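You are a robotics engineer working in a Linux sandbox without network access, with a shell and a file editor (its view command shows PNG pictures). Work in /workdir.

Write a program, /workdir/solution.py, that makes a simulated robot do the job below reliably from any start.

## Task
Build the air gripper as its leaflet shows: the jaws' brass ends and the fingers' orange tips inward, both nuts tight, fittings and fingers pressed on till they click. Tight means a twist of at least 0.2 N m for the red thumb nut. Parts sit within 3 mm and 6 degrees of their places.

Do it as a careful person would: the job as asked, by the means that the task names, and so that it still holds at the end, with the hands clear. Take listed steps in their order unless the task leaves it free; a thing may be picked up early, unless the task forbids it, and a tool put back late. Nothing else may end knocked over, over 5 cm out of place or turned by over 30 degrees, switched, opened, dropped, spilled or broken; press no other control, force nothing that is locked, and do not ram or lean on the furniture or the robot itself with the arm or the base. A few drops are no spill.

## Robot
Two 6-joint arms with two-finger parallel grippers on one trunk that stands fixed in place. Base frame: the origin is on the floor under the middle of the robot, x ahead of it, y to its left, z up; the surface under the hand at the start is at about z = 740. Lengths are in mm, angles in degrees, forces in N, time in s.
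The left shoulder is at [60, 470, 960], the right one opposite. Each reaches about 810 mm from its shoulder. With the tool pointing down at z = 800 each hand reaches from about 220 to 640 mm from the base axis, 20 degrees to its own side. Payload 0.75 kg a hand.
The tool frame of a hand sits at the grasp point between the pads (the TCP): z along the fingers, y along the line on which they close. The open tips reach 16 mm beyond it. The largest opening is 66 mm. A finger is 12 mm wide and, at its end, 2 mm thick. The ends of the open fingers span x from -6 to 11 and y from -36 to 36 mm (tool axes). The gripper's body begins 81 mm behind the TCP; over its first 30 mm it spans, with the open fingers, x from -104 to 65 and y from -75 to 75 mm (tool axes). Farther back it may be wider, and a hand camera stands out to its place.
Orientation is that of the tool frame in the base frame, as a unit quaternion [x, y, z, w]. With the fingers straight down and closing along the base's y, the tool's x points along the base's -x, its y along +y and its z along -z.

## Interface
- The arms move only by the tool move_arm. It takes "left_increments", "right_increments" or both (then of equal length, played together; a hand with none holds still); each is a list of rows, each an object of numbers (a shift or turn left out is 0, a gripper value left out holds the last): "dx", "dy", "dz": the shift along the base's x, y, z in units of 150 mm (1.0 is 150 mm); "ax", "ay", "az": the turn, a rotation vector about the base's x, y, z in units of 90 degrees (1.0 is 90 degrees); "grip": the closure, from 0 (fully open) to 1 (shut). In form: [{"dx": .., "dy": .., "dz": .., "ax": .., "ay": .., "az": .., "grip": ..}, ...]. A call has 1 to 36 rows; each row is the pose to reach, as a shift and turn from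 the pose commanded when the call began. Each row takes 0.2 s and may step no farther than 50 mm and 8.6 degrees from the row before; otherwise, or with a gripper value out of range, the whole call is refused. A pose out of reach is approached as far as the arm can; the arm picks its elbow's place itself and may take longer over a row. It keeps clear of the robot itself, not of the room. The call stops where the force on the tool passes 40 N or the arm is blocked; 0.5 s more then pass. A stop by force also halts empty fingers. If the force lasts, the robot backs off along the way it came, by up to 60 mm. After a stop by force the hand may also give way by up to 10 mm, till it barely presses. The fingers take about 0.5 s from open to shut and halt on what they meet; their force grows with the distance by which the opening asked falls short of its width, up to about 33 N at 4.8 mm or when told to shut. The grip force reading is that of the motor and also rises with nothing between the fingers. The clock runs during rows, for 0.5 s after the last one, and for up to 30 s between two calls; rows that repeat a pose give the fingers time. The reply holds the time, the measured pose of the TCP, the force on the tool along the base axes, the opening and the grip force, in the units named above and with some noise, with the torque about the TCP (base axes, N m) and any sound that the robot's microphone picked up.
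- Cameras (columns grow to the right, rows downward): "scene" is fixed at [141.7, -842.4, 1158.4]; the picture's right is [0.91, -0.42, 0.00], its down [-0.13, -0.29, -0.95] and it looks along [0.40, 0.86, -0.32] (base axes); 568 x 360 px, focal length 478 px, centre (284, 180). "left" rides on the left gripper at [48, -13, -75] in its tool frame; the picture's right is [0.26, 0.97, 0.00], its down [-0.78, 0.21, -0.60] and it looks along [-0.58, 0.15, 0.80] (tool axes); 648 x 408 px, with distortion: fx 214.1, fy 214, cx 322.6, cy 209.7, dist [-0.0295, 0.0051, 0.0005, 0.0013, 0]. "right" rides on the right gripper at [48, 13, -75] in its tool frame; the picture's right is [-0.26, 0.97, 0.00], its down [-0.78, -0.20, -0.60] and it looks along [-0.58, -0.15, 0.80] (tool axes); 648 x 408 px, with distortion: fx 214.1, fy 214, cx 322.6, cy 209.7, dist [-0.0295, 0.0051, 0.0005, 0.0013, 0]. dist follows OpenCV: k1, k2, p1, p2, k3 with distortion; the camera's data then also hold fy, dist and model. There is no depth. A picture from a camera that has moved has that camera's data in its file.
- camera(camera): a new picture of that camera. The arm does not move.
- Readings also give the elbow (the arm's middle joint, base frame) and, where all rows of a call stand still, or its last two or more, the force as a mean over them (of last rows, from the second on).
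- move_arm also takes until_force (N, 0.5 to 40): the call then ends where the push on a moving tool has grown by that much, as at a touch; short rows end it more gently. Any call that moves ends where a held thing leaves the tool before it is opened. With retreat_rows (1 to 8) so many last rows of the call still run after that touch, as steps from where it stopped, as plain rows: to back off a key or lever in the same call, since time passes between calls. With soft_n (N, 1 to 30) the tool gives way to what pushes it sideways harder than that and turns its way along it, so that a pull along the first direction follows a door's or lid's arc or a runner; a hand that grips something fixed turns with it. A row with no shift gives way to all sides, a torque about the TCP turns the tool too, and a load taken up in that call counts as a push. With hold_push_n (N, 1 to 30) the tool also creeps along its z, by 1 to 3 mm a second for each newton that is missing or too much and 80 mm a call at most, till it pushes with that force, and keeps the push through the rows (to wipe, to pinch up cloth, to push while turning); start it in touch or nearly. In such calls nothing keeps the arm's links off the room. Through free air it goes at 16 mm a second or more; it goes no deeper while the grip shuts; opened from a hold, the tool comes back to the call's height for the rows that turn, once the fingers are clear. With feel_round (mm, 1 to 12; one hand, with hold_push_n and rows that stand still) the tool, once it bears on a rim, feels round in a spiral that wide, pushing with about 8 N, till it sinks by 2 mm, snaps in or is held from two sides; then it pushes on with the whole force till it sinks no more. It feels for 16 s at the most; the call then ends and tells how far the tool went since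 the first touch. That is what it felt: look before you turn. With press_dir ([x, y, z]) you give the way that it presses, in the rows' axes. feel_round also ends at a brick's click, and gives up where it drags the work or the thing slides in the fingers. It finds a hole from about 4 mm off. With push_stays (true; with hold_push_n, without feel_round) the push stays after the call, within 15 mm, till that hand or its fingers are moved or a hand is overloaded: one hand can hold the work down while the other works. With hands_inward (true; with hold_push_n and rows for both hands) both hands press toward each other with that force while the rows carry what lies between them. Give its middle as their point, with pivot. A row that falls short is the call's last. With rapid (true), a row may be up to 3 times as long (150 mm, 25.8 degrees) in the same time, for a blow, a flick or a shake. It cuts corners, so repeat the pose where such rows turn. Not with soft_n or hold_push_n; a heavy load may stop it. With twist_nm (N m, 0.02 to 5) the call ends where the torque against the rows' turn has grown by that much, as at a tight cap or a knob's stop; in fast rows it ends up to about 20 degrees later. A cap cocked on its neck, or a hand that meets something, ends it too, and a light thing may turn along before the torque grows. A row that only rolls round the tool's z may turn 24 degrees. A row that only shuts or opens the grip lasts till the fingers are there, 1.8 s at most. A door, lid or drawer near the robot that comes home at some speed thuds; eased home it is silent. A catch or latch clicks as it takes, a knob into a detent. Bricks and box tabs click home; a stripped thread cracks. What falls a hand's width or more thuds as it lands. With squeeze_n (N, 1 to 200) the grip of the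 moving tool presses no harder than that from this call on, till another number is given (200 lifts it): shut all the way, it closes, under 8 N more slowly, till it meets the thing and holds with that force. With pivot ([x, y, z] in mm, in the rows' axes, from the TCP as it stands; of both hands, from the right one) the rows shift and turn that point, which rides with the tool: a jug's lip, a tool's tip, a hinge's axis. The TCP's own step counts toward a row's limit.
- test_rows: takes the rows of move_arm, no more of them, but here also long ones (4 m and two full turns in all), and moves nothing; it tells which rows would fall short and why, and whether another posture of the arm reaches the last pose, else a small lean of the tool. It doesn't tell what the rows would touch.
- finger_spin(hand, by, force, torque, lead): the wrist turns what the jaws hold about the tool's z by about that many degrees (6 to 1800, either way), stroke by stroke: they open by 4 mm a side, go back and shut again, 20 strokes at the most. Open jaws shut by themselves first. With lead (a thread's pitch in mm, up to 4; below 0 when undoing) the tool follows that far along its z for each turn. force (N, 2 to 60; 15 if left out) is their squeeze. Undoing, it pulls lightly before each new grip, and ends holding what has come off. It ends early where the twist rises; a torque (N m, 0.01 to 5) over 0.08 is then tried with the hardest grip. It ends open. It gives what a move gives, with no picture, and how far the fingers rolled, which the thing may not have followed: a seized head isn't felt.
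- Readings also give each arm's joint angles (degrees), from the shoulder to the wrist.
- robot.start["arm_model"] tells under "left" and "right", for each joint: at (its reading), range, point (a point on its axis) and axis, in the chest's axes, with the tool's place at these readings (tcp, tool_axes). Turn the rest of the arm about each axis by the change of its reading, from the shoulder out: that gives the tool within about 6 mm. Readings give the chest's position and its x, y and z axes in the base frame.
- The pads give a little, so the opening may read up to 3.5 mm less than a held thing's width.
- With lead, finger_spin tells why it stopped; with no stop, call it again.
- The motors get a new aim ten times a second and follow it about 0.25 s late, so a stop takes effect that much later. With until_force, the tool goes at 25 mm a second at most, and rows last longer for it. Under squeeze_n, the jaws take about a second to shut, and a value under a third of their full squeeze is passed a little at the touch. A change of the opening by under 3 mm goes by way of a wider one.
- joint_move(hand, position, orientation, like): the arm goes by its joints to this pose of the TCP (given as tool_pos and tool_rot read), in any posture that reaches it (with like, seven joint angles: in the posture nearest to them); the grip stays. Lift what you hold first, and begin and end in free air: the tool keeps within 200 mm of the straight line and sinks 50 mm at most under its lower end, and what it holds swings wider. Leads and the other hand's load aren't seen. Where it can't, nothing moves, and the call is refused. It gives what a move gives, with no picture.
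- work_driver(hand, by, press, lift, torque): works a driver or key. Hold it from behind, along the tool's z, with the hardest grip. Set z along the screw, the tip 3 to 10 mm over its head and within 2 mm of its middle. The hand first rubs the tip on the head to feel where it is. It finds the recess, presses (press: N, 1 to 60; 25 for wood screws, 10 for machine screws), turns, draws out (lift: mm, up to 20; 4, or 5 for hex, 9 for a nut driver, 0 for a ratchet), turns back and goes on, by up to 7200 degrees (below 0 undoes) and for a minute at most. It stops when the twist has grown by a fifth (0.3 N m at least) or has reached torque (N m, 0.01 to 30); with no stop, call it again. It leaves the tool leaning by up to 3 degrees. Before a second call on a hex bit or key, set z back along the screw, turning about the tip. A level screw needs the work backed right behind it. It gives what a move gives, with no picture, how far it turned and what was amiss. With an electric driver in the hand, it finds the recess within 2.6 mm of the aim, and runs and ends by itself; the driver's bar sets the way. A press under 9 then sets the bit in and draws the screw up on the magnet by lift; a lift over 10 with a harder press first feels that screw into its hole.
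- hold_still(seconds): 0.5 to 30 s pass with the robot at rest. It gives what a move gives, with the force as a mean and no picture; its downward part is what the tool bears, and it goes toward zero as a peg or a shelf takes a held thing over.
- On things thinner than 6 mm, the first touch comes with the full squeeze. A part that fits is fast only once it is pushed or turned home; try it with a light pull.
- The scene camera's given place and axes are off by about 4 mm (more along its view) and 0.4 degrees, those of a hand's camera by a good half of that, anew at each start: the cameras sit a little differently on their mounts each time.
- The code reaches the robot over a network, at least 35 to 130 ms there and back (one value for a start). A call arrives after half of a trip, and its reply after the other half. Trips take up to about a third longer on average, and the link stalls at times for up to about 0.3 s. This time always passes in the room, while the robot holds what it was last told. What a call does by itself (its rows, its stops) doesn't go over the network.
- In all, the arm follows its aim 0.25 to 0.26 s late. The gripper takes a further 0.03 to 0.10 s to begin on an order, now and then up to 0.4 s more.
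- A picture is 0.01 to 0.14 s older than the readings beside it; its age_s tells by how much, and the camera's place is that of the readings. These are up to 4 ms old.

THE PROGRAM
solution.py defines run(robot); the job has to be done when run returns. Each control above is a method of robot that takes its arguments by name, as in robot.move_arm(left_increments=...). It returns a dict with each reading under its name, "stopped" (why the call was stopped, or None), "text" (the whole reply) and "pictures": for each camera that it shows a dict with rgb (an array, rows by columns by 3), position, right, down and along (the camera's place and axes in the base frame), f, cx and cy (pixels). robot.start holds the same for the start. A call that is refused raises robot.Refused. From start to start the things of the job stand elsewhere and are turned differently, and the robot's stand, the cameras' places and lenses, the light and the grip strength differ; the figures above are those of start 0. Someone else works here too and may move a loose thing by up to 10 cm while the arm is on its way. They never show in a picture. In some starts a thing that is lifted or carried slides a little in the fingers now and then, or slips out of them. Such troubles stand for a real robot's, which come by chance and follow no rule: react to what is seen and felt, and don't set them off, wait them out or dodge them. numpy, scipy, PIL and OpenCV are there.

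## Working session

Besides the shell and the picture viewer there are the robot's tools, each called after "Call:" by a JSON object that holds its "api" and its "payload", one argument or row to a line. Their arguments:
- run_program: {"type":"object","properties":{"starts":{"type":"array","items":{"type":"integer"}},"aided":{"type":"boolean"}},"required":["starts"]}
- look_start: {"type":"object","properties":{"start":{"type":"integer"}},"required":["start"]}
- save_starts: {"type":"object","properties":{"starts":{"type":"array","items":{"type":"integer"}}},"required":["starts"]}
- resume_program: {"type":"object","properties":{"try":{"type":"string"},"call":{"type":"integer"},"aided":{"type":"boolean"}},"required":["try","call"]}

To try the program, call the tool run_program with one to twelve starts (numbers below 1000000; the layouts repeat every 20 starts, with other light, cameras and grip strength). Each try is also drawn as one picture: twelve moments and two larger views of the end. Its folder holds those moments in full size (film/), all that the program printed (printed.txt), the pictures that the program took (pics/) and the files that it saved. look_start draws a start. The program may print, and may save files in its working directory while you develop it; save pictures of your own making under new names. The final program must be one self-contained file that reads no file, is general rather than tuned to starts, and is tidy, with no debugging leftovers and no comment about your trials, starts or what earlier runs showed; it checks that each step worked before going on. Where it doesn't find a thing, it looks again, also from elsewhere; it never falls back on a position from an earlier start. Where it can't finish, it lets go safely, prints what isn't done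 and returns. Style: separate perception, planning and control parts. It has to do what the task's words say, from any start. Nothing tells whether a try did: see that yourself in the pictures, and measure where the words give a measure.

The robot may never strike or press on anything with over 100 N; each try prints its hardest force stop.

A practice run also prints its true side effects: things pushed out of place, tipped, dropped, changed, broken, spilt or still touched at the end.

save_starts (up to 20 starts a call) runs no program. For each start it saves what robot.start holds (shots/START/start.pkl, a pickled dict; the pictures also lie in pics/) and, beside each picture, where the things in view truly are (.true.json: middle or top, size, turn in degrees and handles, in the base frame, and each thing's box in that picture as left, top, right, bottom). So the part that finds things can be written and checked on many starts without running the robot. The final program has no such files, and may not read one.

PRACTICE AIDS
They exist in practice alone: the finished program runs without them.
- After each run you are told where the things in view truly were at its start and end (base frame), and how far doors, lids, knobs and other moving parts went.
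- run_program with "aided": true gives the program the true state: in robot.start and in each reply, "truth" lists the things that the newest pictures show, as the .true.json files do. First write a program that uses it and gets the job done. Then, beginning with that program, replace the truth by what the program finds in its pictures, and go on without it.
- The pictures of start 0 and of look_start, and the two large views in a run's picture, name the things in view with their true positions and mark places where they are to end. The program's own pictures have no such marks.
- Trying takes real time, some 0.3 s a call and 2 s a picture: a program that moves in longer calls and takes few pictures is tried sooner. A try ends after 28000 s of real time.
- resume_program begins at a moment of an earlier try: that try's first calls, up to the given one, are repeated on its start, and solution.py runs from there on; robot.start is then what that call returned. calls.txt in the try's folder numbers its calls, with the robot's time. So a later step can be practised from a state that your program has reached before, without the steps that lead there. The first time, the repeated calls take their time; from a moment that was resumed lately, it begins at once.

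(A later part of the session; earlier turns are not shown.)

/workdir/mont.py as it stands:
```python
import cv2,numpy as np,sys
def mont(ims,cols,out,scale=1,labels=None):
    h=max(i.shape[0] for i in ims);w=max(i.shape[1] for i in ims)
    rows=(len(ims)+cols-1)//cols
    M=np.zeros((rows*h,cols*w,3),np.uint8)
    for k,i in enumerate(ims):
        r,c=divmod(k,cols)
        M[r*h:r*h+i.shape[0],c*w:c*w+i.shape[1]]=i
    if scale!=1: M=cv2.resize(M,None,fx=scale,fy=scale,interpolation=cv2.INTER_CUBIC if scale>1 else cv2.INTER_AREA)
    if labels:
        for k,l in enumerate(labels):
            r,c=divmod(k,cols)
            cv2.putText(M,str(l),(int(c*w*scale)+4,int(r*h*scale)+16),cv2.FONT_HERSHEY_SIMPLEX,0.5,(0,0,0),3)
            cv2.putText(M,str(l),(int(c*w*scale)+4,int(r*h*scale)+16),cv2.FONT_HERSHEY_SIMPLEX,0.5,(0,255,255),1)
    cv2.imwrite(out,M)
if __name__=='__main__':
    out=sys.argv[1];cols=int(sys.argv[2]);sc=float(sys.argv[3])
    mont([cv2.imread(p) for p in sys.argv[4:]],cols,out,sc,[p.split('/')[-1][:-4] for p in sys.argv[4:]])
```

```bash
cd /workdir; cat src/i_job.py; cat devtail.py ex.py
```

```text
# ======================================================================================
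# Control: the job
# ======================================================================================

PARKS = {"left": tool_pose((270, 300, 980), -50), "right": tool_pose((320, -330, 960), 40)}
LOOKOUTS = {
    "left": [((400, 110, 925), 0), ((330, 130, 925), 0), ((480, 130, 925), 30)],
    "right": [((420, -130, 925), 0), ((400, -300, 925), 0), ((560, -300, 925), 0), ((540, -230, 925), 60),
              ((560, -340, 900), -50), ((600, -260, 900), 20), ((330, -220, 925), -40)],
}
ROUND_ABOUT = [((-45, 0), 0), ((-120, 0), 0), ((10, -70), 50), ((0, 70), -50), ((50, 0), 0)]
TRAVEL_FLOOR = TABLE_Z + 40
WIDE_SEARCH = (1.0, 4.0)
MOST_RISE = 3.5
MOST_CARRIES, MOST_STROKES, FIRM_STROKES = 10, 60, 4
LONG_STROKE, SHORT_STROKE = 296, 48
FIRST_TWIST, FIRM_TWIST, MOST_TWIST = 0.15, 0.28, 0.5
NUT_HOLD = HOLDS["nut"][0]
NUT_OPENING = NUT_HOLD.width + 12


class Unfinished(Exception):
    """The job can't go on."""


class Job:
    def __init__(self, robot):
        self.robot, self.world = robot, World(robot.start)
        self.planner = Planner(self.world)
        self.arms = {side: Arm(robot, hand) for side, hand in self.world.hands.items()}
        self.seats = seats_in_order(self.world.one("body"))
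        self.parked = set()

    # Getting about

    def hulls(self, arm, opening=None):
        load = self.world.held_by(arm.hand)
        hulls = hand_hulls(round(opening or arm.hand.width))
        return hulls + [Hull(apply(load.place.value, load.kind.corners))] if load else hulls

    def travel(self, arm, goal, opening=None):
        arm.travel(self.planner.room(floor=TRAVEL_FLOOR), goal, self.hulls(arm, opening), opening)

    def park(self, arm):
        for _ in range(3):
            if arm.side not in self.parked:
                try:
                    self.travel(arm, PARKS[arm.side])
                    self.parked.add(arm.side)
                except Setback:
                    arm.lift(40)

    def go(self, arm, goal, opening=None):
        """Takes one hand to a pose, after the other has made room."""
        for other in self.arms.values():
            if other is not arm:
                self.park(other)
        self.parked.discard(arm.side)
        self.travel(arm, within_reach(arm.hand.linkage, goal), opening)

    def line_up(self, arm, goal, tolerance):
        """Sinks to a pose in free air, and corrects what it is off sideways."""
        for _ in range(3):
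            arm.approach(goal, 3.0 if arm.tool[2, 3] - goal[2, 3] < 25 else 6.0)
            off = gap(goal, arm.tool)
            note("lined up", off)  # dev
            if np.linalg.norm(off[:2]) < tolerance:
                return
            goal = raised(goal, -min(1.0, off[2] + 1.0)) if off[2] > -1 else goal

    def back_off(self, arm, opening, height=28):
        with contextlib.suppress(Setback):
            arm.set_opening(opening)
        arm.settle()
        arm.lift(height)

    # Looking

    def look(self, arm, *but):
        """Takes a picture and learns from it of all things, but for the given ones."""
        reply = self.robot.camera(camera=arm.side)
        view = self.world.take_in(reply["pictures"][arm.side], arm.side, *but)
        _looked(self, view, reply, but)  # dev
        return view

    def look_from(self, side, spot, yaw):
        arm, room = self.arms[side], self.planner.room()
        tool = tool_pose(spot, yaw)
        while room.clearance(within_reach(arm.hand.linkage, tool, EASY_SLACK), hand_hulls(OPEN_WIDTH)) < 20:
            tool = raised(tool, 10)
        with contextlib.suppress(Setback):
            self.go(arm, within_reach(arm.hand.linkage, tool, 20.0), OPEN_WIDTH)
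        return self.look(arm)

    def survey(self):
        world = self.world
        for spot, yaw in LOOKOUTS["left"]:
            world.find(self.look_from("left", spot, yaw), "board")
            if world.one("board").known:
                break
        for number, (spot, yaw) in enumerate(LOOKOUTS["right"]):
            view = self.look_from("right", spot, yaw)
            world.find_body(view)
            world.find_leaflet(view)
            for name in ("guide", "cover", *(("finger", "jaw") if number > 0 else ())):
                world.find(view, name)
            if all(thing.known for thing in world.things) and world.body_votes > 12:
                break
        _report(self)  # dev
        self.seek_missing()
        if not world.one("body").known:
            raise Unfinished("the body wasn't found")

    def seek(self, thing):
        """Looks for a thing where it was last or a little back along its way, then all over the table."""
        lookouts = [(side, spot, yaw) for side in LOOKOUTS for spot, yaw in LOOKOUTS[side]]
        if thing.met:
            back = (thing.hints[0] - thing.pose)[:2, 3] if thing.hints else np.zeros(2)
            last = thing.pose[:2, 3] + min(np.linalg.norm(back), 70) * unit(back)
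            side = "left" if last[1] > 0 else "right"
            lookouts.sort(key=lambda lookout: np.linalg.norm(lookout[1][:2] - last))
            lookouts[:0] = [(side, (*(last + shift), TABLE_Z + 90), yaw) for shift, yaw in ROUND_ABOUT]
        thing.sought = True
        for lookout in lookouts:
            self.world.find(self.look_from(*lookout), thing.kind.name, thorough=True)
            if thing.known:
                return

    def seek_missing(self):
        for thing in self.world.things:
            if thing.kind.keys and not thing.known and not thing.sought:
                self.seek(thing)

    def sight_goal(self, plan):
        """Sees from close by that the thing is about where the plan takes it from."""
        thing, planned = plan.thing, plan.take
        view = self.look(self.arms[plan.side], thing)
        seen = self.world.observe(view, thing, WIDE_SEARCH)
        _sighted(self, view, thing)  # dev
        if not seen:
            self.world.lose(thing)
            self.world.find(view, thing.kind.name, thorough=True)
        if not seen or np.abs(gap(plan.take, planned)).max() > 10:
            raise Setback(f"the {thing.kind.name} isn't where it was")

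    def sight_load(self, plan):
        """Sees how the thing sits in the fingers."""
        arm = self.arms[plan.side]
        self.check_grip(arm, plan.hold)
        view = self.look(arm)
        self.world.observe(view, plan.thing, WIDE_SEARCH)
        _sighted(self, view, plan.thing)  # dev
        note("in hand", gap(plan.thing.place.value, inverse(plan.grasp)))  # dev

    def rise(self, arm, thing):
        """How far a part is seen above its place. A part that seems high or doesn't show gets a second look."""
        rises = []
        for _ in range(2):
            rise = self.world.rise(self.look(arm, thing), thing)
            if rise is not None and rise < MOST_RISE:
                return rise
            rises.append(rise)
            arm.lift(15)
        return 0.0 if None in rises else min(rises)

    # Taking and putting

    @staticmethod
    def check_grip(arm, hold):
        if not hold.least_width < arm.hand.width < hold.width + 2.5:
            raise Setback("the fingers don't hold the part")

    def pick(self, plan):
        arm, thing = self.arms[plan.side], plan.thing
        clearing = plan.clearing(thing.pose)
        self.go(arm, raised(plan.take, clearing + 10), min(plan.hold.width + GRASP_PLAY, OPEN_WIDTH))
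        self.sight_goal(plan)
        self.line_up(arm, raised(plan.take, clearing), 3.5)
        for tolerance in (3.0, 4.0, 10.0):
            arm.approach(plan.take)
            note("at take, off", gap(plan.take, arm.tool))  # dev
            if np.linalg.norm(gap(plan.take, arm.tool)[:3]) < tolerance:
                break
        else:
            raise Setback("the hand doesn't get to the part")
        arm.set_opening(0)
        note("closed", arm.hand.width, arm.reply[arm.side + "_grasp_force"], gap(plan.take, arm.tool))  # dev
        self.world.take_up(thing, arm.hand, plan.spin, plan.hold.point, plan.grasp)
        self.check_grip(arm, plan.hold)
        arm.lift(22)
        self.check_grip(arm, plan.hold)
        if plan.seat:
            self.sight_load(plan)

    def let_go(self, plan, place, shift):
        arm = self.arms[plan.side]
        self.world.put_down(plan.thing, place, shift)
        self.back_off(arm, plan.hold.width + RELEASE_PLAY, plan.clearing(place) + 4)

    def set_down(self, plan):
        arm, thing = self.arms[plan.side], plan.thing
        self.go(arm, raised(plan.put, 14))
        self.sight_load(plan)
        if not self.planner.suits(plan):
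            raise Setback("the place on the mat isn't free any more")
        plan.goal = levelled(thing.pose, plan.goal)
        arm.glide(raised(plan.put, -2), 3.0)
        note("down, off", gap(plan.put, arm.tool), arm.force)  # dev
        if self.height(plan) > 10:
            raise Setback("the part doesn't get down to the mat")
        self.let_go(plan, levelled(thing.pose, plan.goal if lies(plan.goal) else thing.kind.rests[0]), 1.5)
        thing.staged = True

    # Fitting the parts

    def height(self, plan):
        """How far the held part still is above where the hand is to bring it."""
        return self.arms[plan.side].tool[2, 3] - plan.put[2, 3]

    def sink(self, plan, height, stir):
        """Lowers the part to a height. If it catches it is stirred, and if it binds when well in, pressed lightly."""
        arm = self.arms[plan.side]
        goal, enough = raised(plan.put, height), max(height + 3.2, 4.0)
        arm.glide(goal, 3.0)
        note("sunk to", round(height, 1), gap(goal, arm.tool), arm.force)  # dev
        if self.height(plan) > enough:
            angles = np.radians(np.arange(0, 541, 36))
            arm.follow([nudged(goal, np.r_[radius * np.cos(angle), radius * np.sin(angle), 0, 0, 0, 0])
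                        for angle, radius in zip(angles, stir * np.sin(angles / 3) ** 2)])
            note("STIRRED", gap(goal, arm.tool), arm.force)  # dev
        if enough < self.height(plan) < plan.seat.mouth - 5:
            arm.press(goal, 7)
            arm.ease()
            note("PRESSED", gap(goal, arm.tool), arm.force)  # dev
        if self.height(plan) > enough:
            raise Setback(f"the {plan.seat.name} catches on its way in")

    def press_home(self, plan):
        """Pushes harder and harder until the part clicks."""
        arm = self.arms[plan.side]
        for beyond in (9, 15, 22, 30):
            if arm.clicked:
                break
            arm.press(plan.put, beyond)
            note("pushed, off", gap(plan.put, arm.tool), arm.force)  # dev
        arm.ease()
        note("eased, off", gap(plan.put, arm.tool), arm.force)  # dev
        if not arm.clicked:
            raise Setback(f"the {plan.seat.name} doesn't click")

    def insert(self, plan, attempt):
        arm, seat = self.arms[plan.side], plan.seat
        if attempt == 0 or apart(plan.put, arm.tool) > 15:
            self.go(arm, raised(plan.put, seat.mouth + 16))
            self.sight_load(plan)
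        self.line_up(arm, raised(plan.put, seat.mouth + 8), 5.0)
        self.sight_load(plan)
        if not self.planner.suits(plan):
            raise Setback(f"the {seat.name} sits badly in the fingers")
        self.line_up(arm, raised(plan.put, seat.mouth + 4), 1.5)
        arm.clicked = False
        for height in np.linspace(seat.mouth - 5, -3, int((seat.mouth - 2) / 7) + 1 + (seat.mouth > 4)):
            self.sink(plan, height, 3.0 + attempt)
        self.check_grip(arm, plan.hold)
        if seat.clicks:
            self.press_home(plan)
        if seat.threaded:
            arm.follow(self.planner.arc(arm.hand.true_for(arm.aim), seat.pose[:3, 3], -1, SHORT_STROKE))
        self.let_go(plan, plan.end if seat.threaded else seat.pose @ plan.goal, 0.5)
        self.check_seat(plan)

    def check_seat(self, plan):
        arm, thing, seat = self.arms[plan.side], plan.thing, plan.seat
        rise = self.rise(arm, thing)
        note("SEATED", seat.name, round(rise, 1))  # dev
        if not (arm.clicked if seat.clicks else rise < MOST_RISE):
            self.world.put_down(thing, raised(thing.pose, rise), 0.5)
            raise Setback(f"the {seat.name} didn't stay down")
        thing.seat, seat.part = seat, thing

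    # Tightening the nuts

    def wind_back(self, seat, height, stroke, depth):
        """Brings the open hand round the nut to where a clockwise stroke begins, and returns that stroke."""
        arm, axis = self.arms["right"], seat.pose[:3, 3]
        start = self.planner.winding_grasp(seat, height, stroke, depth)
        if np.linalg.norm(gap(start, arm.tool)[:3]) > 20 or arm.tool[2, 3] > start[2, 3] + 12:
            self.go(arm, raised(start, 24), NUT_OPENING)
            self.look(arm, seat.part)
            self.line_up(arm, raised(start, 16), 2.5)
        else:
            tools = [start] + self.planner.arc(start, axis, -1, LONG_STROKE)
            here = np.argmax([tool[:3, 1] @ arm.tool[:3, 1] for tool in tools])
            arm.follow(tools[here::-1], NUT_OPENING)
            arm.settle()
        note("back", gap(start, arm.tool))  # dev
        if np.abs(gap(start, arm.tool)[:3]).max() > 3.0:
            arm.approach(start, 3.0)
        return self.planner.arc(start, axis, -1, stroke)

    def run_down(self, seat, height):
        """One long stroke. Returns the nut's new height and whether it has begun to resist."""
        arm = self.arms["right"]
        stroke = self.wind_back(seat, height, min(360 * height / THREAD_PITCH + SHORT_STROKE, LONG_STROKE), 2)
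        resists = not arm.follow(stroke, 0, twist_nm=FIRST_TWIST)
        if not resists:
            self.check_grip(arm, NUT_HOLD)
        left_out = (angle_about(UP, stroke[-1][:3, 1], arm.tool[:3, 1]) + 20) % 360 - 20
        note("turned", round(ARC_STEP * len(stroke) - left_out), "RESISTS" * resists, "height", round(height, 1), "twist", round(arm.twist, 2), arm.force, arm.hand.width, gap(stroke[-1], arm.tool), _nut(seat))  # dev
        return max(height - THREAD_PITCH * (ARC_STEP * len(stroke) - left_out) / 360, 0.0), resists

    def wrench(self, seat, height):
        """One short stroke with a deep grip, step by step. Returns the highest twist once the grip has settled."""
        arm = self.arms["right"]
        stroke = self.wind_back(seat, height, SHORT_STROKE, 7)
        arm.set_opening(0)
        twists = []
        for tool, short in itertools.product(stroke, (ARC_STEP / 2, 0)):
            arm.follow([about(seat.pose[:3, 3], short * UP) @ tool])
            self.check_grip(arm, NUT_HOLD)
            twists.append(arm.twist)
            if arm.twist > MOST_TWIST:
                break
        note("wrenched", " ".join(f"{t:.2f}" for t in twists), arm.force, arm.hand.width, gap(tool, arm.tool), _nut(seat))  # dev
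        return max(twists[2:] or twists)

    def tighten(self, seat):
        """Screws the nut down until it has stood a firm twist in several strokes, and tells whether it has.

        The twist counts from what the wrist reads while the nut turns freely.
        """
        arm, nut = self.arms["right"], seat.part
        height, resists, idle, firm, setbacks = THREAD_LENGTH, False, [0.0], 0, 0
        for _ in range(MOST_STROKES):
            try:
                if height > 0 and not resists:
                    height, resists = self.run_down(seat, height)
                    idle += [] if resists else [arm.twist]
                else:
                    twist = self.wrench(seat, height) - np.median(idle)
                    resists = twist > FIRST_TWIST + 0.05
                    firm = firm + (twist > FIRM_TWIST) if resists else 0
                setbacks = 0
            except Setback as setback:
                note("SETBACK in tighten", setback)  # dev
                self.back_off(arm, NUT_OPENING)
                setbacks += 1
            if firm == FIRM_STROKES or setbacks == 4:
                break
        self.back_off(arm, NUT_OPENING)
        if setbacks and height > THREAD_LENGTH - 1:
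            self.world.lose(nut, nut.pose)
            seat.part = None
            return False
        self.world.put_down(nut, seat.pose, 0.3)
        note("TIGHT", firm, round(np.median(idle), 2), _nut(seat))  # dev
        return self.rise(arm, nut) < MOST_RISE and firm == FIRM_STROKES

    # The whole job

    def deliver(self, plan):
        """Brings the held thing to its seat; if that fails again and again, to the mat, to be taken anew."""
        arm, last = self.arms[plan.side], 5
        for attempt in range(last + 1):
            try:
                return self.insert(plan, attempt) if plan.seat else self.set_down(plan)
            except Setback as setback:
                if not plan.thing.holder or attempt == last:
                    raise
                print(f"Trying again: {setback}.")
                note("SETBACK in deliver", setback)  # dev
                self.check_grip(arm, plan.hold)
                arm.settle()
                arm.lift(max(plan.seat.mouth + 10 - self.height(plan), 10) if plan.seat else 15)
                if attempt >= 2 or not self.planner.suits(plan):
                    self.planner.divert(plan)

    def carry_out(self, plan):
        """Tries a plan. After a setback the hand is empty and clear."""
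        note("PLAN", plan.thing.kind.name, plan.side, "lean", plan.lean, "*" * plan.hold.skewed, "yaw", round(yaw_of(plan.take)), "seat" if plan.seat else (plan.goal[:2, 3], round(tilt_of(plan.goal))), round(plan.cost))  # dev
        arm, thing, take = self.arms[plan.side], plan.thing, plan.take
        hints = [thing.pose, *([plan.end, plan.seat.pose @ plan.goal] if plan.seat else [])]
        try:
            self.pick(plan)
            self.deliver(plan)
        except Setback as setback:
            print(f"Starting over with the {thing.kind.name}: {setback}.")
            note("SETBACK", setback)  # dev
            self.planner.failed.append(take)
            if thing.holder:
                self.world.lose(thing, *hints)
            self.back_off(arm, max(arm.opening, plan.hold.width + RELEASE_PLAY))

    def choose(self, seat):
        """The next plan toward filling a seat. A part that is already there comes first."""
        self.seek_missing()
        spare = [thing for thing in self.world.all(seat.name) if not thing.seat]
        for forget in (lambda thing: self.world.lose(thing, thing.pose), self.world.doubt, None):
            known = [thing for thing in spare if thing.known]
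            known = [thing for thing in known if apart(thing.pose, seat.pose) < 12] or known
            plans = list(filter(None, (self.planner.next_move(thing, seat) for thing in known)))
            if plans:
                return min(plans, key=lambda plan: (not plan.seat, plan.cost))
            for thing in spare if forget else ():
                forget(thing)
                self.seek(thing)
        raise Unfinished(f"no {seat.name} was found within reach")

    def fill(self, seat):
        for _ in range(MOST_CARRIES):
            self.carry_out(self.choose(seat))
            seat.done = bool(seat.part) and (not seat.threaded or self.tighten(seat))
            if seat.part:
                return
        raise Unfinished(f"the {seat.name} doesn't go to its place")

    def clear_surroundings(self):
        """Parts that the growing gripper would make harder to reach are fetched to the mat first."""
        for name in ("jaw", "finger"):
            last = max(number for number, seat in enumerate(self.seats) if seat.name == name)
            for thing, _ in itertools.product(self.world.all(name), range(3)):
                self.seek_missing()
                if thing.known and not (thing.seat or thing.staged or thing.may_wait):
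                    plan = self.planner.early_move(thing, self.seats[:last])
                    thing.may_wait = not plan
                    if plan:
                        self.carry_out(plan)

    def build(self):
        self.survey()
        for seat in self.seats:
            self.clear_surroundings()
            self.fill(seat)

    def withdraw(self):
        for arm in self.arms.values():
            self.park(arm)


def run(robot):
    robot = _tap(robot)  # dev
    job = Job(robot)
    return _dev_run(job)  # dev
    try:
        job.build()
    except Unfinished as trouble:
        print(f"Can't go on: {trouble}.")
    job.withdraw()
    undone = [seat.name for seat in job.seats if not seat.done]
    print(f"Not fitted or not tight: {', '.join(undone)}." if undone else "The gripper is built.")


# ---- development only ----
import pickle as _pickle, time as _time, sys as _sys, os as _os, traceback as _tb
np.set_printoptions(precision=1, suppress=True, linewidth=200)
_NAMES={'gripper piston':'piston','jaw guide':'guide','blue cover plate':'cover','sliding jaw':'jaw','yellow sensor':'sensor','gripper finger':'finger','air fitting':'fitting','red thumb nut':'nut','kit board':'board'}
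class _Tap:
    """Logs every call."""
    def __init__(self, robot):
        self.robot, self.start, self.Refused, self.log = robot, robot.start, robot.Refused, []
        self.notes = open('notes.txt', 'w'); self.t0 = _time.time(); self.file = open('log.pkl', 'wb'); self.calls = 0; self.time = 0
        self.state = None; self.places = {}; self.tcp = {}
        if RESUME:
            self.state = _pickle.load(open(f'/workdir/runs/{RESUME[0]}/ckpt_{RESUME[1]:04d}.pkl', 'rb'))
            self.calls = RESUME[1]; self.now = robot.start; self.start = self.state['start']
        _pickle.dump(('start', {}, self.start), self.file)
        self.views = open('views.pkl', 'wb')
    def __getattr__(self, name):
        def call(**kw):
            self.calls += 1
            r = getattr(self.robot, name)(**kw)
            if name != 'camera': _pickle.dump((name, kw, r, self.calls), self.file); self.file.flush()
            self.time = r.get('time', self.time); self.last = r; self.tcp.update({s: np.array(r[s + '_tool_pos']) for s in ('left', 'right') if s + '_tool_pos' in r}); _watch(r)
            extra = [l for l in r['text'].split('\n') if l and not l.startswith(('time', 'left_', 'right_', 'left joints', 'right joints', 'chest', 'truth', 'stops so far'))] if name != 'camera' else []
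            if extra or r['stopped']: note('   !!', name, r['stopped'] or '', *[e for e in extra if not r['stopped'] or r['stopped'] not in e])
            return r
        return call
def note(*a):
    print(f'[{_TAP.calls} {_TAP.time:.0f}s]', *a, file=_TAP.notes, flush=True)
def _tap(robot):
    global _TAP
    _TAP = _Tap(robot); return _TAP
def _plain(o):
    return {k: v for k, v in vars(o).items() if isinstance(v, (int, float, bool, str, np.ndarray, np.number, np.bool_, set, tuple)) or v is None}
def _world_state(W):
    return dict(cov=W.filter.covariance.astype(np.float64), values=[u.value for u in W.filter.unknowns], hands={s: _plain(h) for s, h in W.hands.items()},
                things=[dict(_plain(t), holder=t.holder.side if t.holder else None, nest=bool(t.nest)) for t in W.things])
def _load_world(W, st):
    W.filter.covariance = st['cov'].copy()
    for u, v in zip(W.filter.unknowns, st['values']): u.value = v
    for s, h in W.hands.items(): vars(h).update(st['hands'][s])
    for t, d in zip(W.things, st['things']):
        vars(t).update(d); t.holder = W.hands.get(d['holder']); t.nest = W.one('board') if d.get('nest') else None
def _truth(r):
    t = r.get('truth') or []
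    if isinstance(t, dict): t = t.get('things', [])
    return t
def _versus(t, truth):
    c = [x for x in truth if _NAMES.get(x['name']) == t.kind.name]
    if not c: return ''
    m = apply(t.pose, t.kind.middle); x = min(c, key=lambda x: np.linalg.norm(m - x['centre']))
    return f" est-true {np.round(m - x['centre'], 1)} z {x['foot_top_z'][0]:.0f} yaw {x['yaw']:.0f} tilt {x['tilt']}/{tilt_of(t.pose):.0f}"
def _sighted(job, view, t):
    note('   sight', t.kind.name + '(held)' * bool(t.holder), f'{t.support:.2f}' if t in view.seen else 'MISS', _versus(t, _truth(_TAP.last)))
def _nut(seat):
    c = [t for t in _truth(_TAP.last) if "nut" in t["name"]]
    if not c: return ''
    t = min(c, key=lambda t: np.linalg.norm(np.array(t['centre'][:2]) - seat.pose[:2, 3])); return int(t['yaw']), t['centre'][2]
def _watch(r):
    """Notes things that moved far without being near a hand."""
    for t in _truth(r):
        key = t['name']; old = _TAP.places.setdefault(key, [])
        c = np.array(t['centre'], float)
        if not any(np.linalg.norm(c - o) < 4 for o in old):
            hands = [_TAP.tcp[s] for s in _TAP.tcp]
            if _TAP.calls > 9 and all(np.linalg.norm(c - h) > 45 for h in hands) and len(old) >= 1 + (_NAMES.get(key) in PAIRS): note('   ?? NEW PLACE', key, t['centre'], 'yaw', t['yaw'], 'tilt', t['tilt'], t['foot_top_z'])
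            old.append(c)
def _looked(job, view, reply, but=()):
    W = job.world
    _pickle.dump(dict(call=_TAP.calls, side=view.hand.side, shot=reply['pictures'][view.hand.side], world=_world_state(W), truth=_truth(reply),
                      seen=[W.things.index(t) for t in view.seen]), _TAP.views); _TAP.views.flush()
    tool = view.hand.tool().pose
    near = sorted([t for t in W.known(*but) if t.kind.name not in ('board', 'leaflet')], key=lambda t: np.linalg.norm(apply(t.pose, t.kind.middle) - apply(tool, PINCH)))[:2]
    out = [f"{t.kind.name} {f'{t.support:.2f}' if t in view.seen else 'MISS'}" + _versus(t, _truth(reply)) for t in near]
    note('   look', view.hand.side, '; '.join(out))
def _report(job):
    note('WORLD', '; '.join(f"{t.kind.name} {t.pose[:3, 3].round().astype(int)} {yaw_of(t.pose):.0f} {t.support:.2f}" if t.known else t.kind.name + ' NONE' for t in job.world.things))
def _checkpoint(job, plan=None):
    W = job.world
    st = dict(start=_TAP.start, world=_world_state(W), arms={s: dict(_plain(a), reply={k: v for k, v in a.reply.items() if k != 'pictures'}) for s, a in job.arms.items()}, job=_plain(job),
              seats=[W.things.index(s.part) if s.part else None for s in job.seats])
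    if plan: st['plan'] = dict(_plain(plan), thing=W.things.index(plan.thing), hold=HOLDS[plan.thing.kind.name].index(plan.hold), seat=job.seats.index(plan.seat) if plan.seat else None)
    _pickle.dump(st, open(f'ckpt_{_TAP.calls:04d}.pkl', 'wb')); note('CKPT', _TAP.calls)
def _restore(job, st):
    W = job.world; _load_world(W, st['world']); vars(job).update(st['job'])
    for s, a in job.arms.items(): vars(a).update(st['arms'][s])
    for s, i in zip(job.seats, st['seats']):
        if i is not None: s.part = W.things[i]; s.part.seat = s
    if 'plan' in st:
        d = st['plan']; plan = Plan.__new__(Plan); vars(plan).update(d); plan.thing = W.things[d['thing']]
        plan.hold = HOLDS[plan.thing.kind.name][d['hold']]; plan.seat = job.seats[d['seat']] if d['seat'] is not None else None
        return plan
def _dev_run(job):
    try:
        plan = _restore(job, _TAP.state) if _TAP.state else None
        if _TAP.state: note('RESUMED', *[gap(read_pose(_TAP.now, s), h.read) for s, h in job.world.hands.items() if s + '_tool_pos' in _TAP.now])
        _experiment(job, plan)
    except Exception:
        note(_tb.format_exc()); print(_tb.format_exc()[-300:])
    note('END real', round(_time.time() - _TAP.t0), 'cpu', round(_time.process_time()))
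def _experiment(job, plan):
    try:
        job.build()
    except (Unfinished, Setback, job.robot.Refused) as trouble:
        note('NOT FINISHED', repr(trouble)); print('NOT FINISHED', trouble)
    job.withdraw()
```

```bash
cd /workdir; grep -n -E "DROP|LOST|FOUND|PLAN|NOT FIN|SETBACK|!!|NEW PLACE" runs/023_start304/notes.txt | cut -c1-190 | head -120
```

```text
7:[12 34s] PLAN finger right lean 40  yaw 165 (array([ 455.7, -270. ]), 0) 82
13:[18 52s] DROP finger [ 662.8 -165.1  755.1]
14:[20 55s] SETBACK in deliver dropped on purpose
15:[20 55s] SETBACK the fingers don't hold the part
16:[20 55s] LOST finger [ 630.2 -189.1  834.4]
18:[24 61s] FOUND finger True 0.53 [ 663.3 -164.9  740. ] -15 0
19:[24 61s] PLAN fitting right lean 0  yaw -127 seat 2
28:[32 82s] DROP fitting [360.1  -2.9 814.3]
29:[33 84s]    ?? NEW PLACE air fitting [344.0, -25.0, 763.0] yaw 146.0 tilt 91 [754.0, 771.0]
30:[34 85s] SETBACK in deliver dropped on purpose
31:[34 85s] SETBACK the fingers don't hold the part
32:[34 85s] LOST fitting [482.3 -93.8 825.3]
34:[38 90s] FOUND fitting True 0.45 [353.7 -11.1 747.2] -123 90
35:[38 90s] PLAN fitting right lean 12  yaw -127 seat 14
44:[46 132s] DROP fitting [406.8  33.6 791.8]
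45:[47 134s]    ?? NEW PLACE air fitting [407.0, 14.0, 763.0] yaw -173.0 tilt 90 [754.0, 772.0]
46:[48 135s] SETBACK in deliver dropped on purpose
47:[48 135s] SETBACK the fingers don't hold the part
48:[48 135s] LOST fitting [483.9 -94.5 830.8]
50:[52 140s] FOUND fitting True 0.32 [402.9  29.2 762.7] -149 90
51:[52 140s] PLAN fitting right lean 85  yaw -166 (array([ 442.1, -256.2]), 90) 17
61:[63 191s] PLAN fitting right lean 55  yaw 119 (array([ 450., -270.]), 0) 78
72:[76 249s] LOST fitting [350.3 -14.7 747.9]
77:[84 302s] FOUND fitting True 0.31 [351.4 -24.7 748. ] -128 89
78:[84 302s] LOST fitting [ 451.6 -270.7    0. ]
80:[86 310s] FOUND fitting True 0.45 [ 451.6 -274.   740. ] 0 0
81:[86 310s] PLAN fitting right lean 0  yaw -150 seat 2
101:[102 364s]    !! move_arm  heard: snap
107:[106 368s] LOST fitting [351.2 -24.7 748. ]
109:[108 401s] FOUND fitting True 0.41 [357.7 -14.3 747.1] 53 92
110:[108 401s] LOST fitting [357.7 -14.3 747.1]
118:[124 468s] FOUND fitting True 0.45 [338.1   2.6 747.1] -122 90
119:[124 468s] NOT FINISHED Unfinished('no fitting was found within reach')
120:[124 468s] PLAN sensor right lean 20  yaw -112 seat 33
129:[131 509s] DROP sensor [321.9  37.2 765.2]
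130:[133 513s] SETBACK in deliver dropped on purpose
131:[133 513s] SETBACK the fingers don't hold the part
132:[133 513s] LOST sensor [458.5 -16.3 818.3]
134:[138 524s] FOUND sensor True 0.56 [322.5  36.9 743.7] 37 0
135:[138 524s] PLAN sensor right lean 20  yaw -113 seat 33
144:[147 544s] DROP sensor [371.5  76.4 798.9]
145:[148 546s]    ?? NEW PLACE yellow sensor [367.0, 58.0, 763.0] yaw 156.0 tilt 90 [754.0, 771.0]
146:[149 547s] SETBACK in deliver dropped on purpose
147:[149 547s] SETBACK the fingers don't hold the part
148:[149 547s] LOST sensor [502.1 -29.  836. ]
150:[154 557s] FOUND sensor True 0.46 [374.9  76.4 761. ] -108 85
151:[154 557s] PLAN sensor right lean 20  yaw -128 seat 34
157:[162 601s] LOST fitting [338.1   2.4 747.1]
181:[185 649s] FOUND fitting True 0.28 [318.5 -67.9 747. ] -122 92
182:[185 649s] PLAN sensor left lean 55  yaw 65 (array([ 290., -130.]), 0) 86
192:[196 676s] LOST sensor [ 289.9 -129.3   -0. ]
194:[199 686s] FOUND sensor True 0.59 [ 291.  -128.1  740. ] 0 0
195:[199 686s] PLAN sensor right lean 0  yaw -120 seat 2
204:[208 704s] FOUND fitting True 0.37 [332.3   9.2 747.3] -115 89
222:[220 723s] PLAN piston left lean 10  yaw 128 (array([290., -90.]), 0) 15
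228:[227 739s] DROP piston [452.   65.2 776. ]
229:[229 743s] SETBACK in deliver dropped on purpose
230:[229 743s] SETBACK the fingers don't hold the part
231:[229 743s] LOST piston [343.8 -38.1 809.1]
233:[233 750s] FOUND piston True 0.47 [453.7  65.6 755.5] 38 0
234:[233 750s] PLAN piston left lean 10  yaw 143 (array([290., -90.]), 0) 15
244:[244 775s] LOST piston [290.2 -90.8  -0. ]
246:[247 784s] FOUND piston True 0.67 [290.8 -90.1 740. ] 0 0
247:[247 784s] PLAN piston right lean 4  yaw -120 seat 12
271:[266 818s] PLAN guide right lean 4  yaw -66 seat 16
280:[273 832s] DROP guide [ 344.9 -254.   760.3]
281:[275 837s] SETBACK in deliver dropped on purpose
282:[275 837s] SETBACK the fingers don't hold the part
283:[275 837s] LOST guide [ 429.  -191.5  844.7]
285:[279 845s] FOUND guide True 0.64 [ 343.1 -255.4  740. ] 26 0
286:[279 845s] PLAN guide right lean 4  yaw 116 seat 17
313:[301 886s] PLAN jaw right lean 12  yaw -179 seat 18
314:[303 894s]    ?? NEW PLACE locating dowel [648.0, -537.0, 761.0] yaw -90.0 tilt 0 [744.0, 778.0]
323:[309 903s] DROP jaw [ 613.4 -231.5  770.3]
324:[311 906s] SETBACK in deliver dropped on purpose
325:[311 906s] SETBACK the fingers don't hold the part
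326:[311 906s] LOST jaw [ 538.9 -117.2  852.9]
328:[315 911s] FOUND jaw True 0.54 [ 612.3 -232.2  739.8] 180 0
329:[315 911s] PLAN jaw right lean 16  yaw -90 seat 35
343:[327 956s] FOUND fitting True 0.38 [332.2   0.6 747.3] -110 88
355:[335 967s] PLAN jaw right lean 4  yaw 158 seat 11
364:[343 984s]    ?? NEW PLACE sliding jaw [613.0, -290.0, 809.0] yaw -105.0 tilt 3 [793.0, 826.0]
365:[343 984s] DROP jaw [ 612.2 -294.4  825.4]
366:[344 986s]    ?? NEW PLACE sliding jaw [797.0, -316.0, 755.0] yaw -88.0 tilt 0 [740.0, 771.0]
367:[345 987s] SETBACK in deliver dropped on purpose
368:[345 987s] SETBACK the fingers don't hold the part
369:[345 987s] LOST jaw [ 524.9 -144.1  860. ]
385:[378 1279s] LOST jaw [ 524.9 -144.1  860. ]
401:[410 1565s] LOST jaw [ 524.9 -144.1  860. ]
409:[425 1708s] FOUND jaw True 0.36 [303.   23.6 759.2] 38 119
410:[425 1708s] NOT FINISHED Unfinished('no jaw was found within reach')
411:[425 1708s] PLAN cover right lean 4  yaw -99 seat 19
420:[432 1748s] DROP cover [ 544.9 -307.8  772.1]
421:[433 1751s]    ?? NEW PLACE blue cover plate [547.0, -306.0, 754.0] yaw -99.0 tilt 0 [752.0, 757.0]
422:[434 1752s] SETBACK in deliver dropped on purpose
423:[434 1752s] SETBACK the fingers don't hold the part
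424:[434 1752s] LOST cover [ 534.6 -240.5  868.9]
426:[438 1760s] FOUND cover True 0.5 [ 546.1 -307.7  751.6] -9 0
427:[438 1760s] PLAN cover right lean -4  yaw -99 seat 24
452:[459 1798s] PLAN nut right lean 0  yaw -127 seat 0
461:[467 1819s] DROP nut [390.4 -49.6 790.6]
462:[469 1822s] SETBACK in deliver dropped on purpose
463:[469 1822s] SETBACK the fingers don't hold the part
464:[469 1822s] LOST nut [ 509.5 -159.8  864.5]
466:[473 1828s] FOUND nut True 0.49 [388.7 -50.9 756. ] 0 0
467:[473 1828s] PLAN nut right lean 0  yaw -135 seat 1
468:[475 1836s] LOST fitting [338.5   0.8 748.2]
494:[501 1896s] FOUND fitting True 0.31 [318.4 -67.7 747.1] -119 91
495:[501 1896s] PLAN nut right lean 16  yaw -127 seat 17
504:[510 1914s] DROP nut [439.2 -10.7 814. ]
505:[511 1916s]    ?? NEW PLACE red thumb nut [477.0, 28.0, 769.0] yaw 180.0 tilt 180 [756.0, 783.0]
506:[512 1918s] SETBACK in deliver dropped on purpose
507:[512 1918s] SETBACK the fingers don't hold the part
508:[512 1918s] LOST nut [523.8 -64.9 855. ]
511:[518 1933s] FOUND nut True 0.51 [474.1  26.7 782.3] 179 179
512:[518 1933s] PLAN nut right lean 140  yaw -1 (array([ 393.3, -228.4]), 90) 84
523:[532 1995s] PLAN nut right lean -40  yaw -61 (array([ 400., -240.]), 0) 72
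533:[544 2030s] LOST nut [ 397.4 -239.    -0. ]
535:[546 2034s] FOUND nut True 0.58 [ 396.4 -237.8  740. ] 0 0
536:[546 2034s] PLAN nut right lean 12  yaw -150 seat 20
```

```bash
cd /workdir; cat vw.py; cat dev.py; cat t4.py | head -60; cat t40.py
```

```text
"""vw.py run scale half-box calls... : overlay of the believed world on the pictures"""
from dev import *
run,scale,box=sys.argv[1],float(sys.argv[2]),int(sys.argv[3]);calls=list(map(int,sys.argv[4:]));ims=[];lab=[]
for v in load_views(run):
    if v['call'] in calls or -v['call'] in calls:
        W,view=restored(run,v);back=inverse(view.hand.camera().pose)
        items=[(t.kind.shape,back@t.pose) for t in W.known() if t.kind.shape.rows] if v['call'] in calls else []
        ims.append(draw(view.picture,items,scale,box or None,masked=False,focus=apply(inverse(view.hand.mount.value),(0,0,35))));lab.append(v['call'])
mont(ims,max(1,min(len(ims),int(1500//ims[0].shape[1]))),'v/a.png',labels=lab)
import pickle,glob,sys,os,json,time,itertools
import numpy as np,cv2
from mont import mont
np.set_printoptions(precision=2,suppress=True,linewidth=170)
for _f in sorted(glob.glob('/workdir/src/*.py')):
    exec(compile(open(_f).read(),_f,'exec'),globals())
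def draw(pic,items,scale=2,box=None,masked=True,focus=None):
    """items: (shape, pose in camera frame)"""
    im=np.clip(255*(np.clip(pic.rgb,0,None)/255.)**0.8,0,255).astype(np.uint8)[:,:,::-1].copy()
    if masked: im[pic.free==0]=(im[pic.free==0]*0.7+np.array([40,0,0])).astype(np.uint8)
    E=[Edges(pic,s,T,[o for j,o in enumerate(items) if j!=i],most=3000) for i,(s,T) in enumerate(items)]
    if box is None: box=(0,0,*pic.size)
    if isinstance(box,(int,float)):
        c=pic.project(focus) if focus is not None else pic.size/2
        c=np.clip(c,box,pic.size-box).astype(int); box=(c[0]-box,c[1]-box,c[0]+box,c[1]+box)
    x0,y0,x1,y1=[int(b) for b in box]
    im=cv2.resize(im[y0:y1,x0:x1],None,fx=scale,fy=scale,interpolation=cv2.INTER_CUBIC)
    for e in E:
        if not len(e): continue
        off,sc=pic.edge_peaks(e,1.5); m=(sc*np.exp(-.5*(off/.6)**2)).max(0)
        for p,q in zip(e.pixel,m):
            cv2.circle(im,(int((p[0]-x0+.5)*scale*16-8),int((p[1]-y0+.5)*scale*16-8)),12,(0,255,0) if q>.3 else (255,0,255),-1,cv2.LINE_AA,4)
    return im
def show(world,view,scale=1,box=None,focus=None):
    back=inverse(view.hand.camera().pose)
    f=apply(back@focus.pose,focus.kind.middle) if focus is not None else None
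    return draw(view.picture,[(t.kind.shape,back@t.pose) for t in world.known()],scale,box,focus=f)
NAMES={'gripper piston':'piston','jaw guide':'guide','blue cover plate':'cover','sliding jaw':'jaw','yellow sensor':'sensor','gripper finger':'finger','air fitting':'fitting','red thumb nut':'nut','kit board':'board'}
def truth_poses(things):
    out=[]
    for t in things:
        n=NAMES.get(t['name'])
        if n:
            T=upright(*t['centre'][:2],t['foot_top_z'][0],t['yaw']+90)
            out.append((n,T@pose((0,-{'jaw':3,'finger':5.7}.get(n,0),0))))
    return out
def truth_of(s):
    th={}
    for f in glob.glob(f'/workdir/shots/{s%20}/pics/*.true.json'):
        for t in json.load(open(f))['things']: th[(t['name'],tuple(t['centre']))]=t
    return truth_poses(th.values())
def versus(thing,truth):
    c=[T for n,T in truth if n==thing.kind.name]
    if not c: return np.r_[thing.pose[:3,3],yaw_of(thing.pose)]
    T=min(c,key=lambda T:np.linalg.norm(T[:3,3]-thing.pose[:3,3]))
    return np.r_[thing.pose[:3,3]-T[:3,3],0 if thing.kind.round else wrap(yaw_of(thing.pose)-yaw_of(T),360/len(thing.kind.turns))]
def load_log(d):
    out=[];f=open(f'/workdir/runs/{d}/log.pkl','rb')
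    try:
        while True: out.append(pickle.load(f))
    except (EOFError,pickle.UnpicklingError): return out
exec(open('/workdir/devtail.py').read())
np.set_printoptions(precision=1,suppress=True,linewidth=170)
def load_views(d):
    out=[];f=open(f'/workdir/runs/{d}/views.pkl','rb')
    try:
        while True: out.append(pickle.load(f))
    except (EOFError,pickle.UnpicklingError): return out
def start_of(d): return pickle.load(open(f'/workdir/runs/{d}/log.pkl','rb'))[2]
def restored(d,v):
    W=World(start_of(d));_load_world(W,v['world']);view=View(v['shot'],W.hands[v['side']]);view.mask_fingers();return W,view
def wrap(angle, period=360.0):
    return (angle + period / 2) % period - period / 2
def note(*a): print('   note:',*a)
from dev import *
LEAF={0:(719,-88,0),1:(711,-75,-1),2:(724,-114,1),3:(708,-100,1),4:(715,-90,-1),5:(716,-127,1),6:(730,-103,-1),7:(730,-123,0),8:(723,-128,-2),9:(718,-128,-1),10:(726,-119,0),16:(661,-15,1),19:(676,11,-9)}
def world_of(s):
    st=pickle.load(open(f'shots/{s}/start.pkl','rb'));W=World(st);tr=truth_of(s);x,y,a=LEAF.get(s,(720,-110,0))
    for n,T in tr+[('body',upright(525,-120,740)),('leaflet',upright(x,y,740,a))]:
        t=[t for t in W.all(n) if not t.known][0];t.place.value=T;t.known=True
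    return W
def lean_of(p): return f"{p.side[0]}{p.lean}{chr(42)*p.hold.skewed}/{p.cost:.0f}" if p else "NONE"
def slack_of(W,p): return W.hands[p.side].linkage.slack(p.take) if p else 0
if __name__=='__main__':
  for s in map(int,sys.argv[1:]):
    W=world_of(s);P=Planner(W);out=[];t0=time.time();seats=seats_in_order(W.one('body'))
    for name,k in (('jaw',7),('finger',12)):
        for t in W.all(name):
            now=P.to_mat(t);L=Planner(W,seats[:k]);later=L.to_mat(t)
            out.append(f"{name[:3]}({t.pose[0,3]:.0f},{t.pose[1,3]:.0f}) {lean_of(now)} s{slack_of(W,now):.0f} | {lean_of(later)} s{slack_of(W,later):.0f};")
    print(s,' '.join(out),round(time.time()-t0))
from dev import *
from t4 import world_of,lean_of
rng=np.random.default_rng(int(sys.argv[1]))
for name in sys.argv[2:]:
  for k,rest in enumerate(KINDS[name].rests[1:]):
    for rep in range(2):
        s=int(rng.integers(20));W=world_of(s);t=W.all(name)[0];P=Planner(W);p0=t.pose[:2,3].copy()
        for _ in range(100):
            xy=p0+rng.normal(0,25,2);T=upright(*xy,740+16*W.on_board(*xy),rng.uniform(-180,180))@rest
            if P.room(t,W.one('board'),floor=0).clearance(T,[Hull(t.kind.corners)])>2: break
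        t.place.value=T;out=[];t0=time.time()
        for _ in range(4):
            p=P.to_mat(t);out.append(lean_of(p)+('S' if p and p.hold.least_width==5 else '')+(f'>{tilt_of(p.goal):.0f}' if p else ''))
            if not p or not lies(p.goal): break
            t.place.value=p.goal;t.staged=True
        print(s,name,round(tilt_of(rest)),T[:3,3].round(),*out,round(time.time()-t0),flush=True)
```

```bash
cd /workdir; sed -n 1,36p runs/023_start304/notes.txt | cut -c1-260; python3 vw.py 023_start304 2 0 38 && echo ok
```

```text
[3 6s]    look left 
[6 14s]    look right nut 0.58 est-true [ 0.6 -1.9  0.4] z 756 yaw 128 tilt 0/0; nut 0.64 est-true [ 0.5 -1.6  0.4] z 756 yaw 128 tilt 0/0
[8 22s]    look right guide 0.64 est-true [-1.8 -0.1 -0. ] z 740 yaw -66 tilt 0/0; body 0.54
[10 29s]    look right cover 0.63 est-true [0.5 0.1 0.5] z 752 yaw -99 tilt 0/0; jaw 0.52 est-true [0.7 0.2 0.3] z 740 yaw -112 tilt 0/0
[12 34s]    look right body 0.63; jaw 0.53 est-true [-0.5 -1.   0.3] z 740 yaw 91 tilt 0/0
[12 34s] WORLD body [ 525 -120  740] 0 0.63; board [405  29 740] 38 0.66; leaflet [716 -90 740] -2 0.63; rest [ 542 -308  740] -9 0.00; guide [ 348 -252  740] 24 0.64; cover [ 543 -308  752] -9 0.68; finger [ 617 -387  740] -153 0.43; finger [ 664 -163  740] -
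[12 34s] PLAN finger right lean 40  yaw 165 (array([ 455.7, -270. ]), 0) 82
[14 44s]    look right jaw 0.42 est-true [-0.2 -1.2  0.3] z 740 yaw 91 tilt 0/0; body MISS
[14 44s]    sight finger 0.67  est-true [ 0.2 -0.4 -0.2] z 740 yaw -105 tilt 0/0
[15 47s] lined up [ 0.  -3.2 -1.7 -0.4  0.3 -0.1]
[16 49s] at take, off [ 0.5  0.2 -1.  -0.1  0.1 -0.3]
[17 50s] closed 29.6 30.0 [-0.4  0.8 -0.4  0.3  0.4 -0.6]
[18 52s] DROP finger [ 662.8 -165.1  755.1]
[20 55s] SETBACK in deliver dropped on purpose
[20 55s] SETBACK the fingers don't hold the part
[20 55s] LOST finger [ 630.2 -189.1  834.4]
[24 61s]    look right body 0.74; jaw 0.52 est-true [-0.2 -1.2  0.3] z 740 yaw 91 tilt 0/0
[24 61s] FOUND finger True 0.53 [ 663.3 -164.9  740. ] -15 0
[24 61s] PLAN fitting right lean 0  yaw -127 seat 2
[26 73s]    look right nut 0.52 est-true [ 0.9 -0.6  0.6] z 756 yaw 128 tilt 0/0; sensor 0.51 est-true [ 1.  -0.  -0.2] z 744 yaw 128 tilt 0/0
[26 73s]    sight fitting 0.50  est-true [ 1.  -0.3  0. ] z 745 yaw 128 tilt 0/0
[27 75s] lined up [-1.6  2.9  0.9  0.3 -0.  -0. ]
[28 77s] at take, off [ 1.4 -0.3  1.5  0.2 -0.3  0.3]
[29 78s] closed 12.1 29.2 [ 1.1 -0.5  1.6  0.2 -0.3  0.4]
[31 79s]    look right fitting MISS est-true [ 0.8 -0.6 -0.3] z 767 yaw 128 tilt 1/0; sensor 0.54 est-true [ 0.5 -0.7 -0.1] z 744 yaw 128 tilt 0/0
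[31 79s]    sight fitting(held) 0.57  est-true [ 0.9 -0.4 -0.3] z 767 yaw 128 tilt 1/0
[31 79s] in hand [-0.8 -0.  -1.5  0.4 -0.5  0. ]
[32 82s] DROP fitting [360.1  -2.9 814.3]
[33 84s]    ?? NEW PLACE air fitting [344.0, -25.0, 763.0] yaw 146.0 tilt 91 [754.0, 771.0]
[34 85s] SETBACK in deliver dropped on purpose
[34 85s] SETBACK the fingers don't hold the part
[34 85s] LOST fitting [482.3 -93.8 825.3]
[38 90s]    look right nut 0.58 est-true [ 0.6 -0.7  0.6] z 756 yaw 128 tilt 0/0; nut 0.60 est-true [1.1 0.  0.5] z 756 yaw 128 tilt 0/0
[38 90s] FOUND fitting True 0.45 [353.7 -11.1 747.2] -123 90
[38 90s] PLAN fitting right lean 12  yaw -127 seat 14
[40 123s]    look right nut 0.52 est-true [ 1.1 -0.   0.5] z 756 yaw 128 tilt 0/0; sensor 0.49 est-true [ 1.   0.3 -0.3] z 744 yaw 128 tilt 0/0
ok
```

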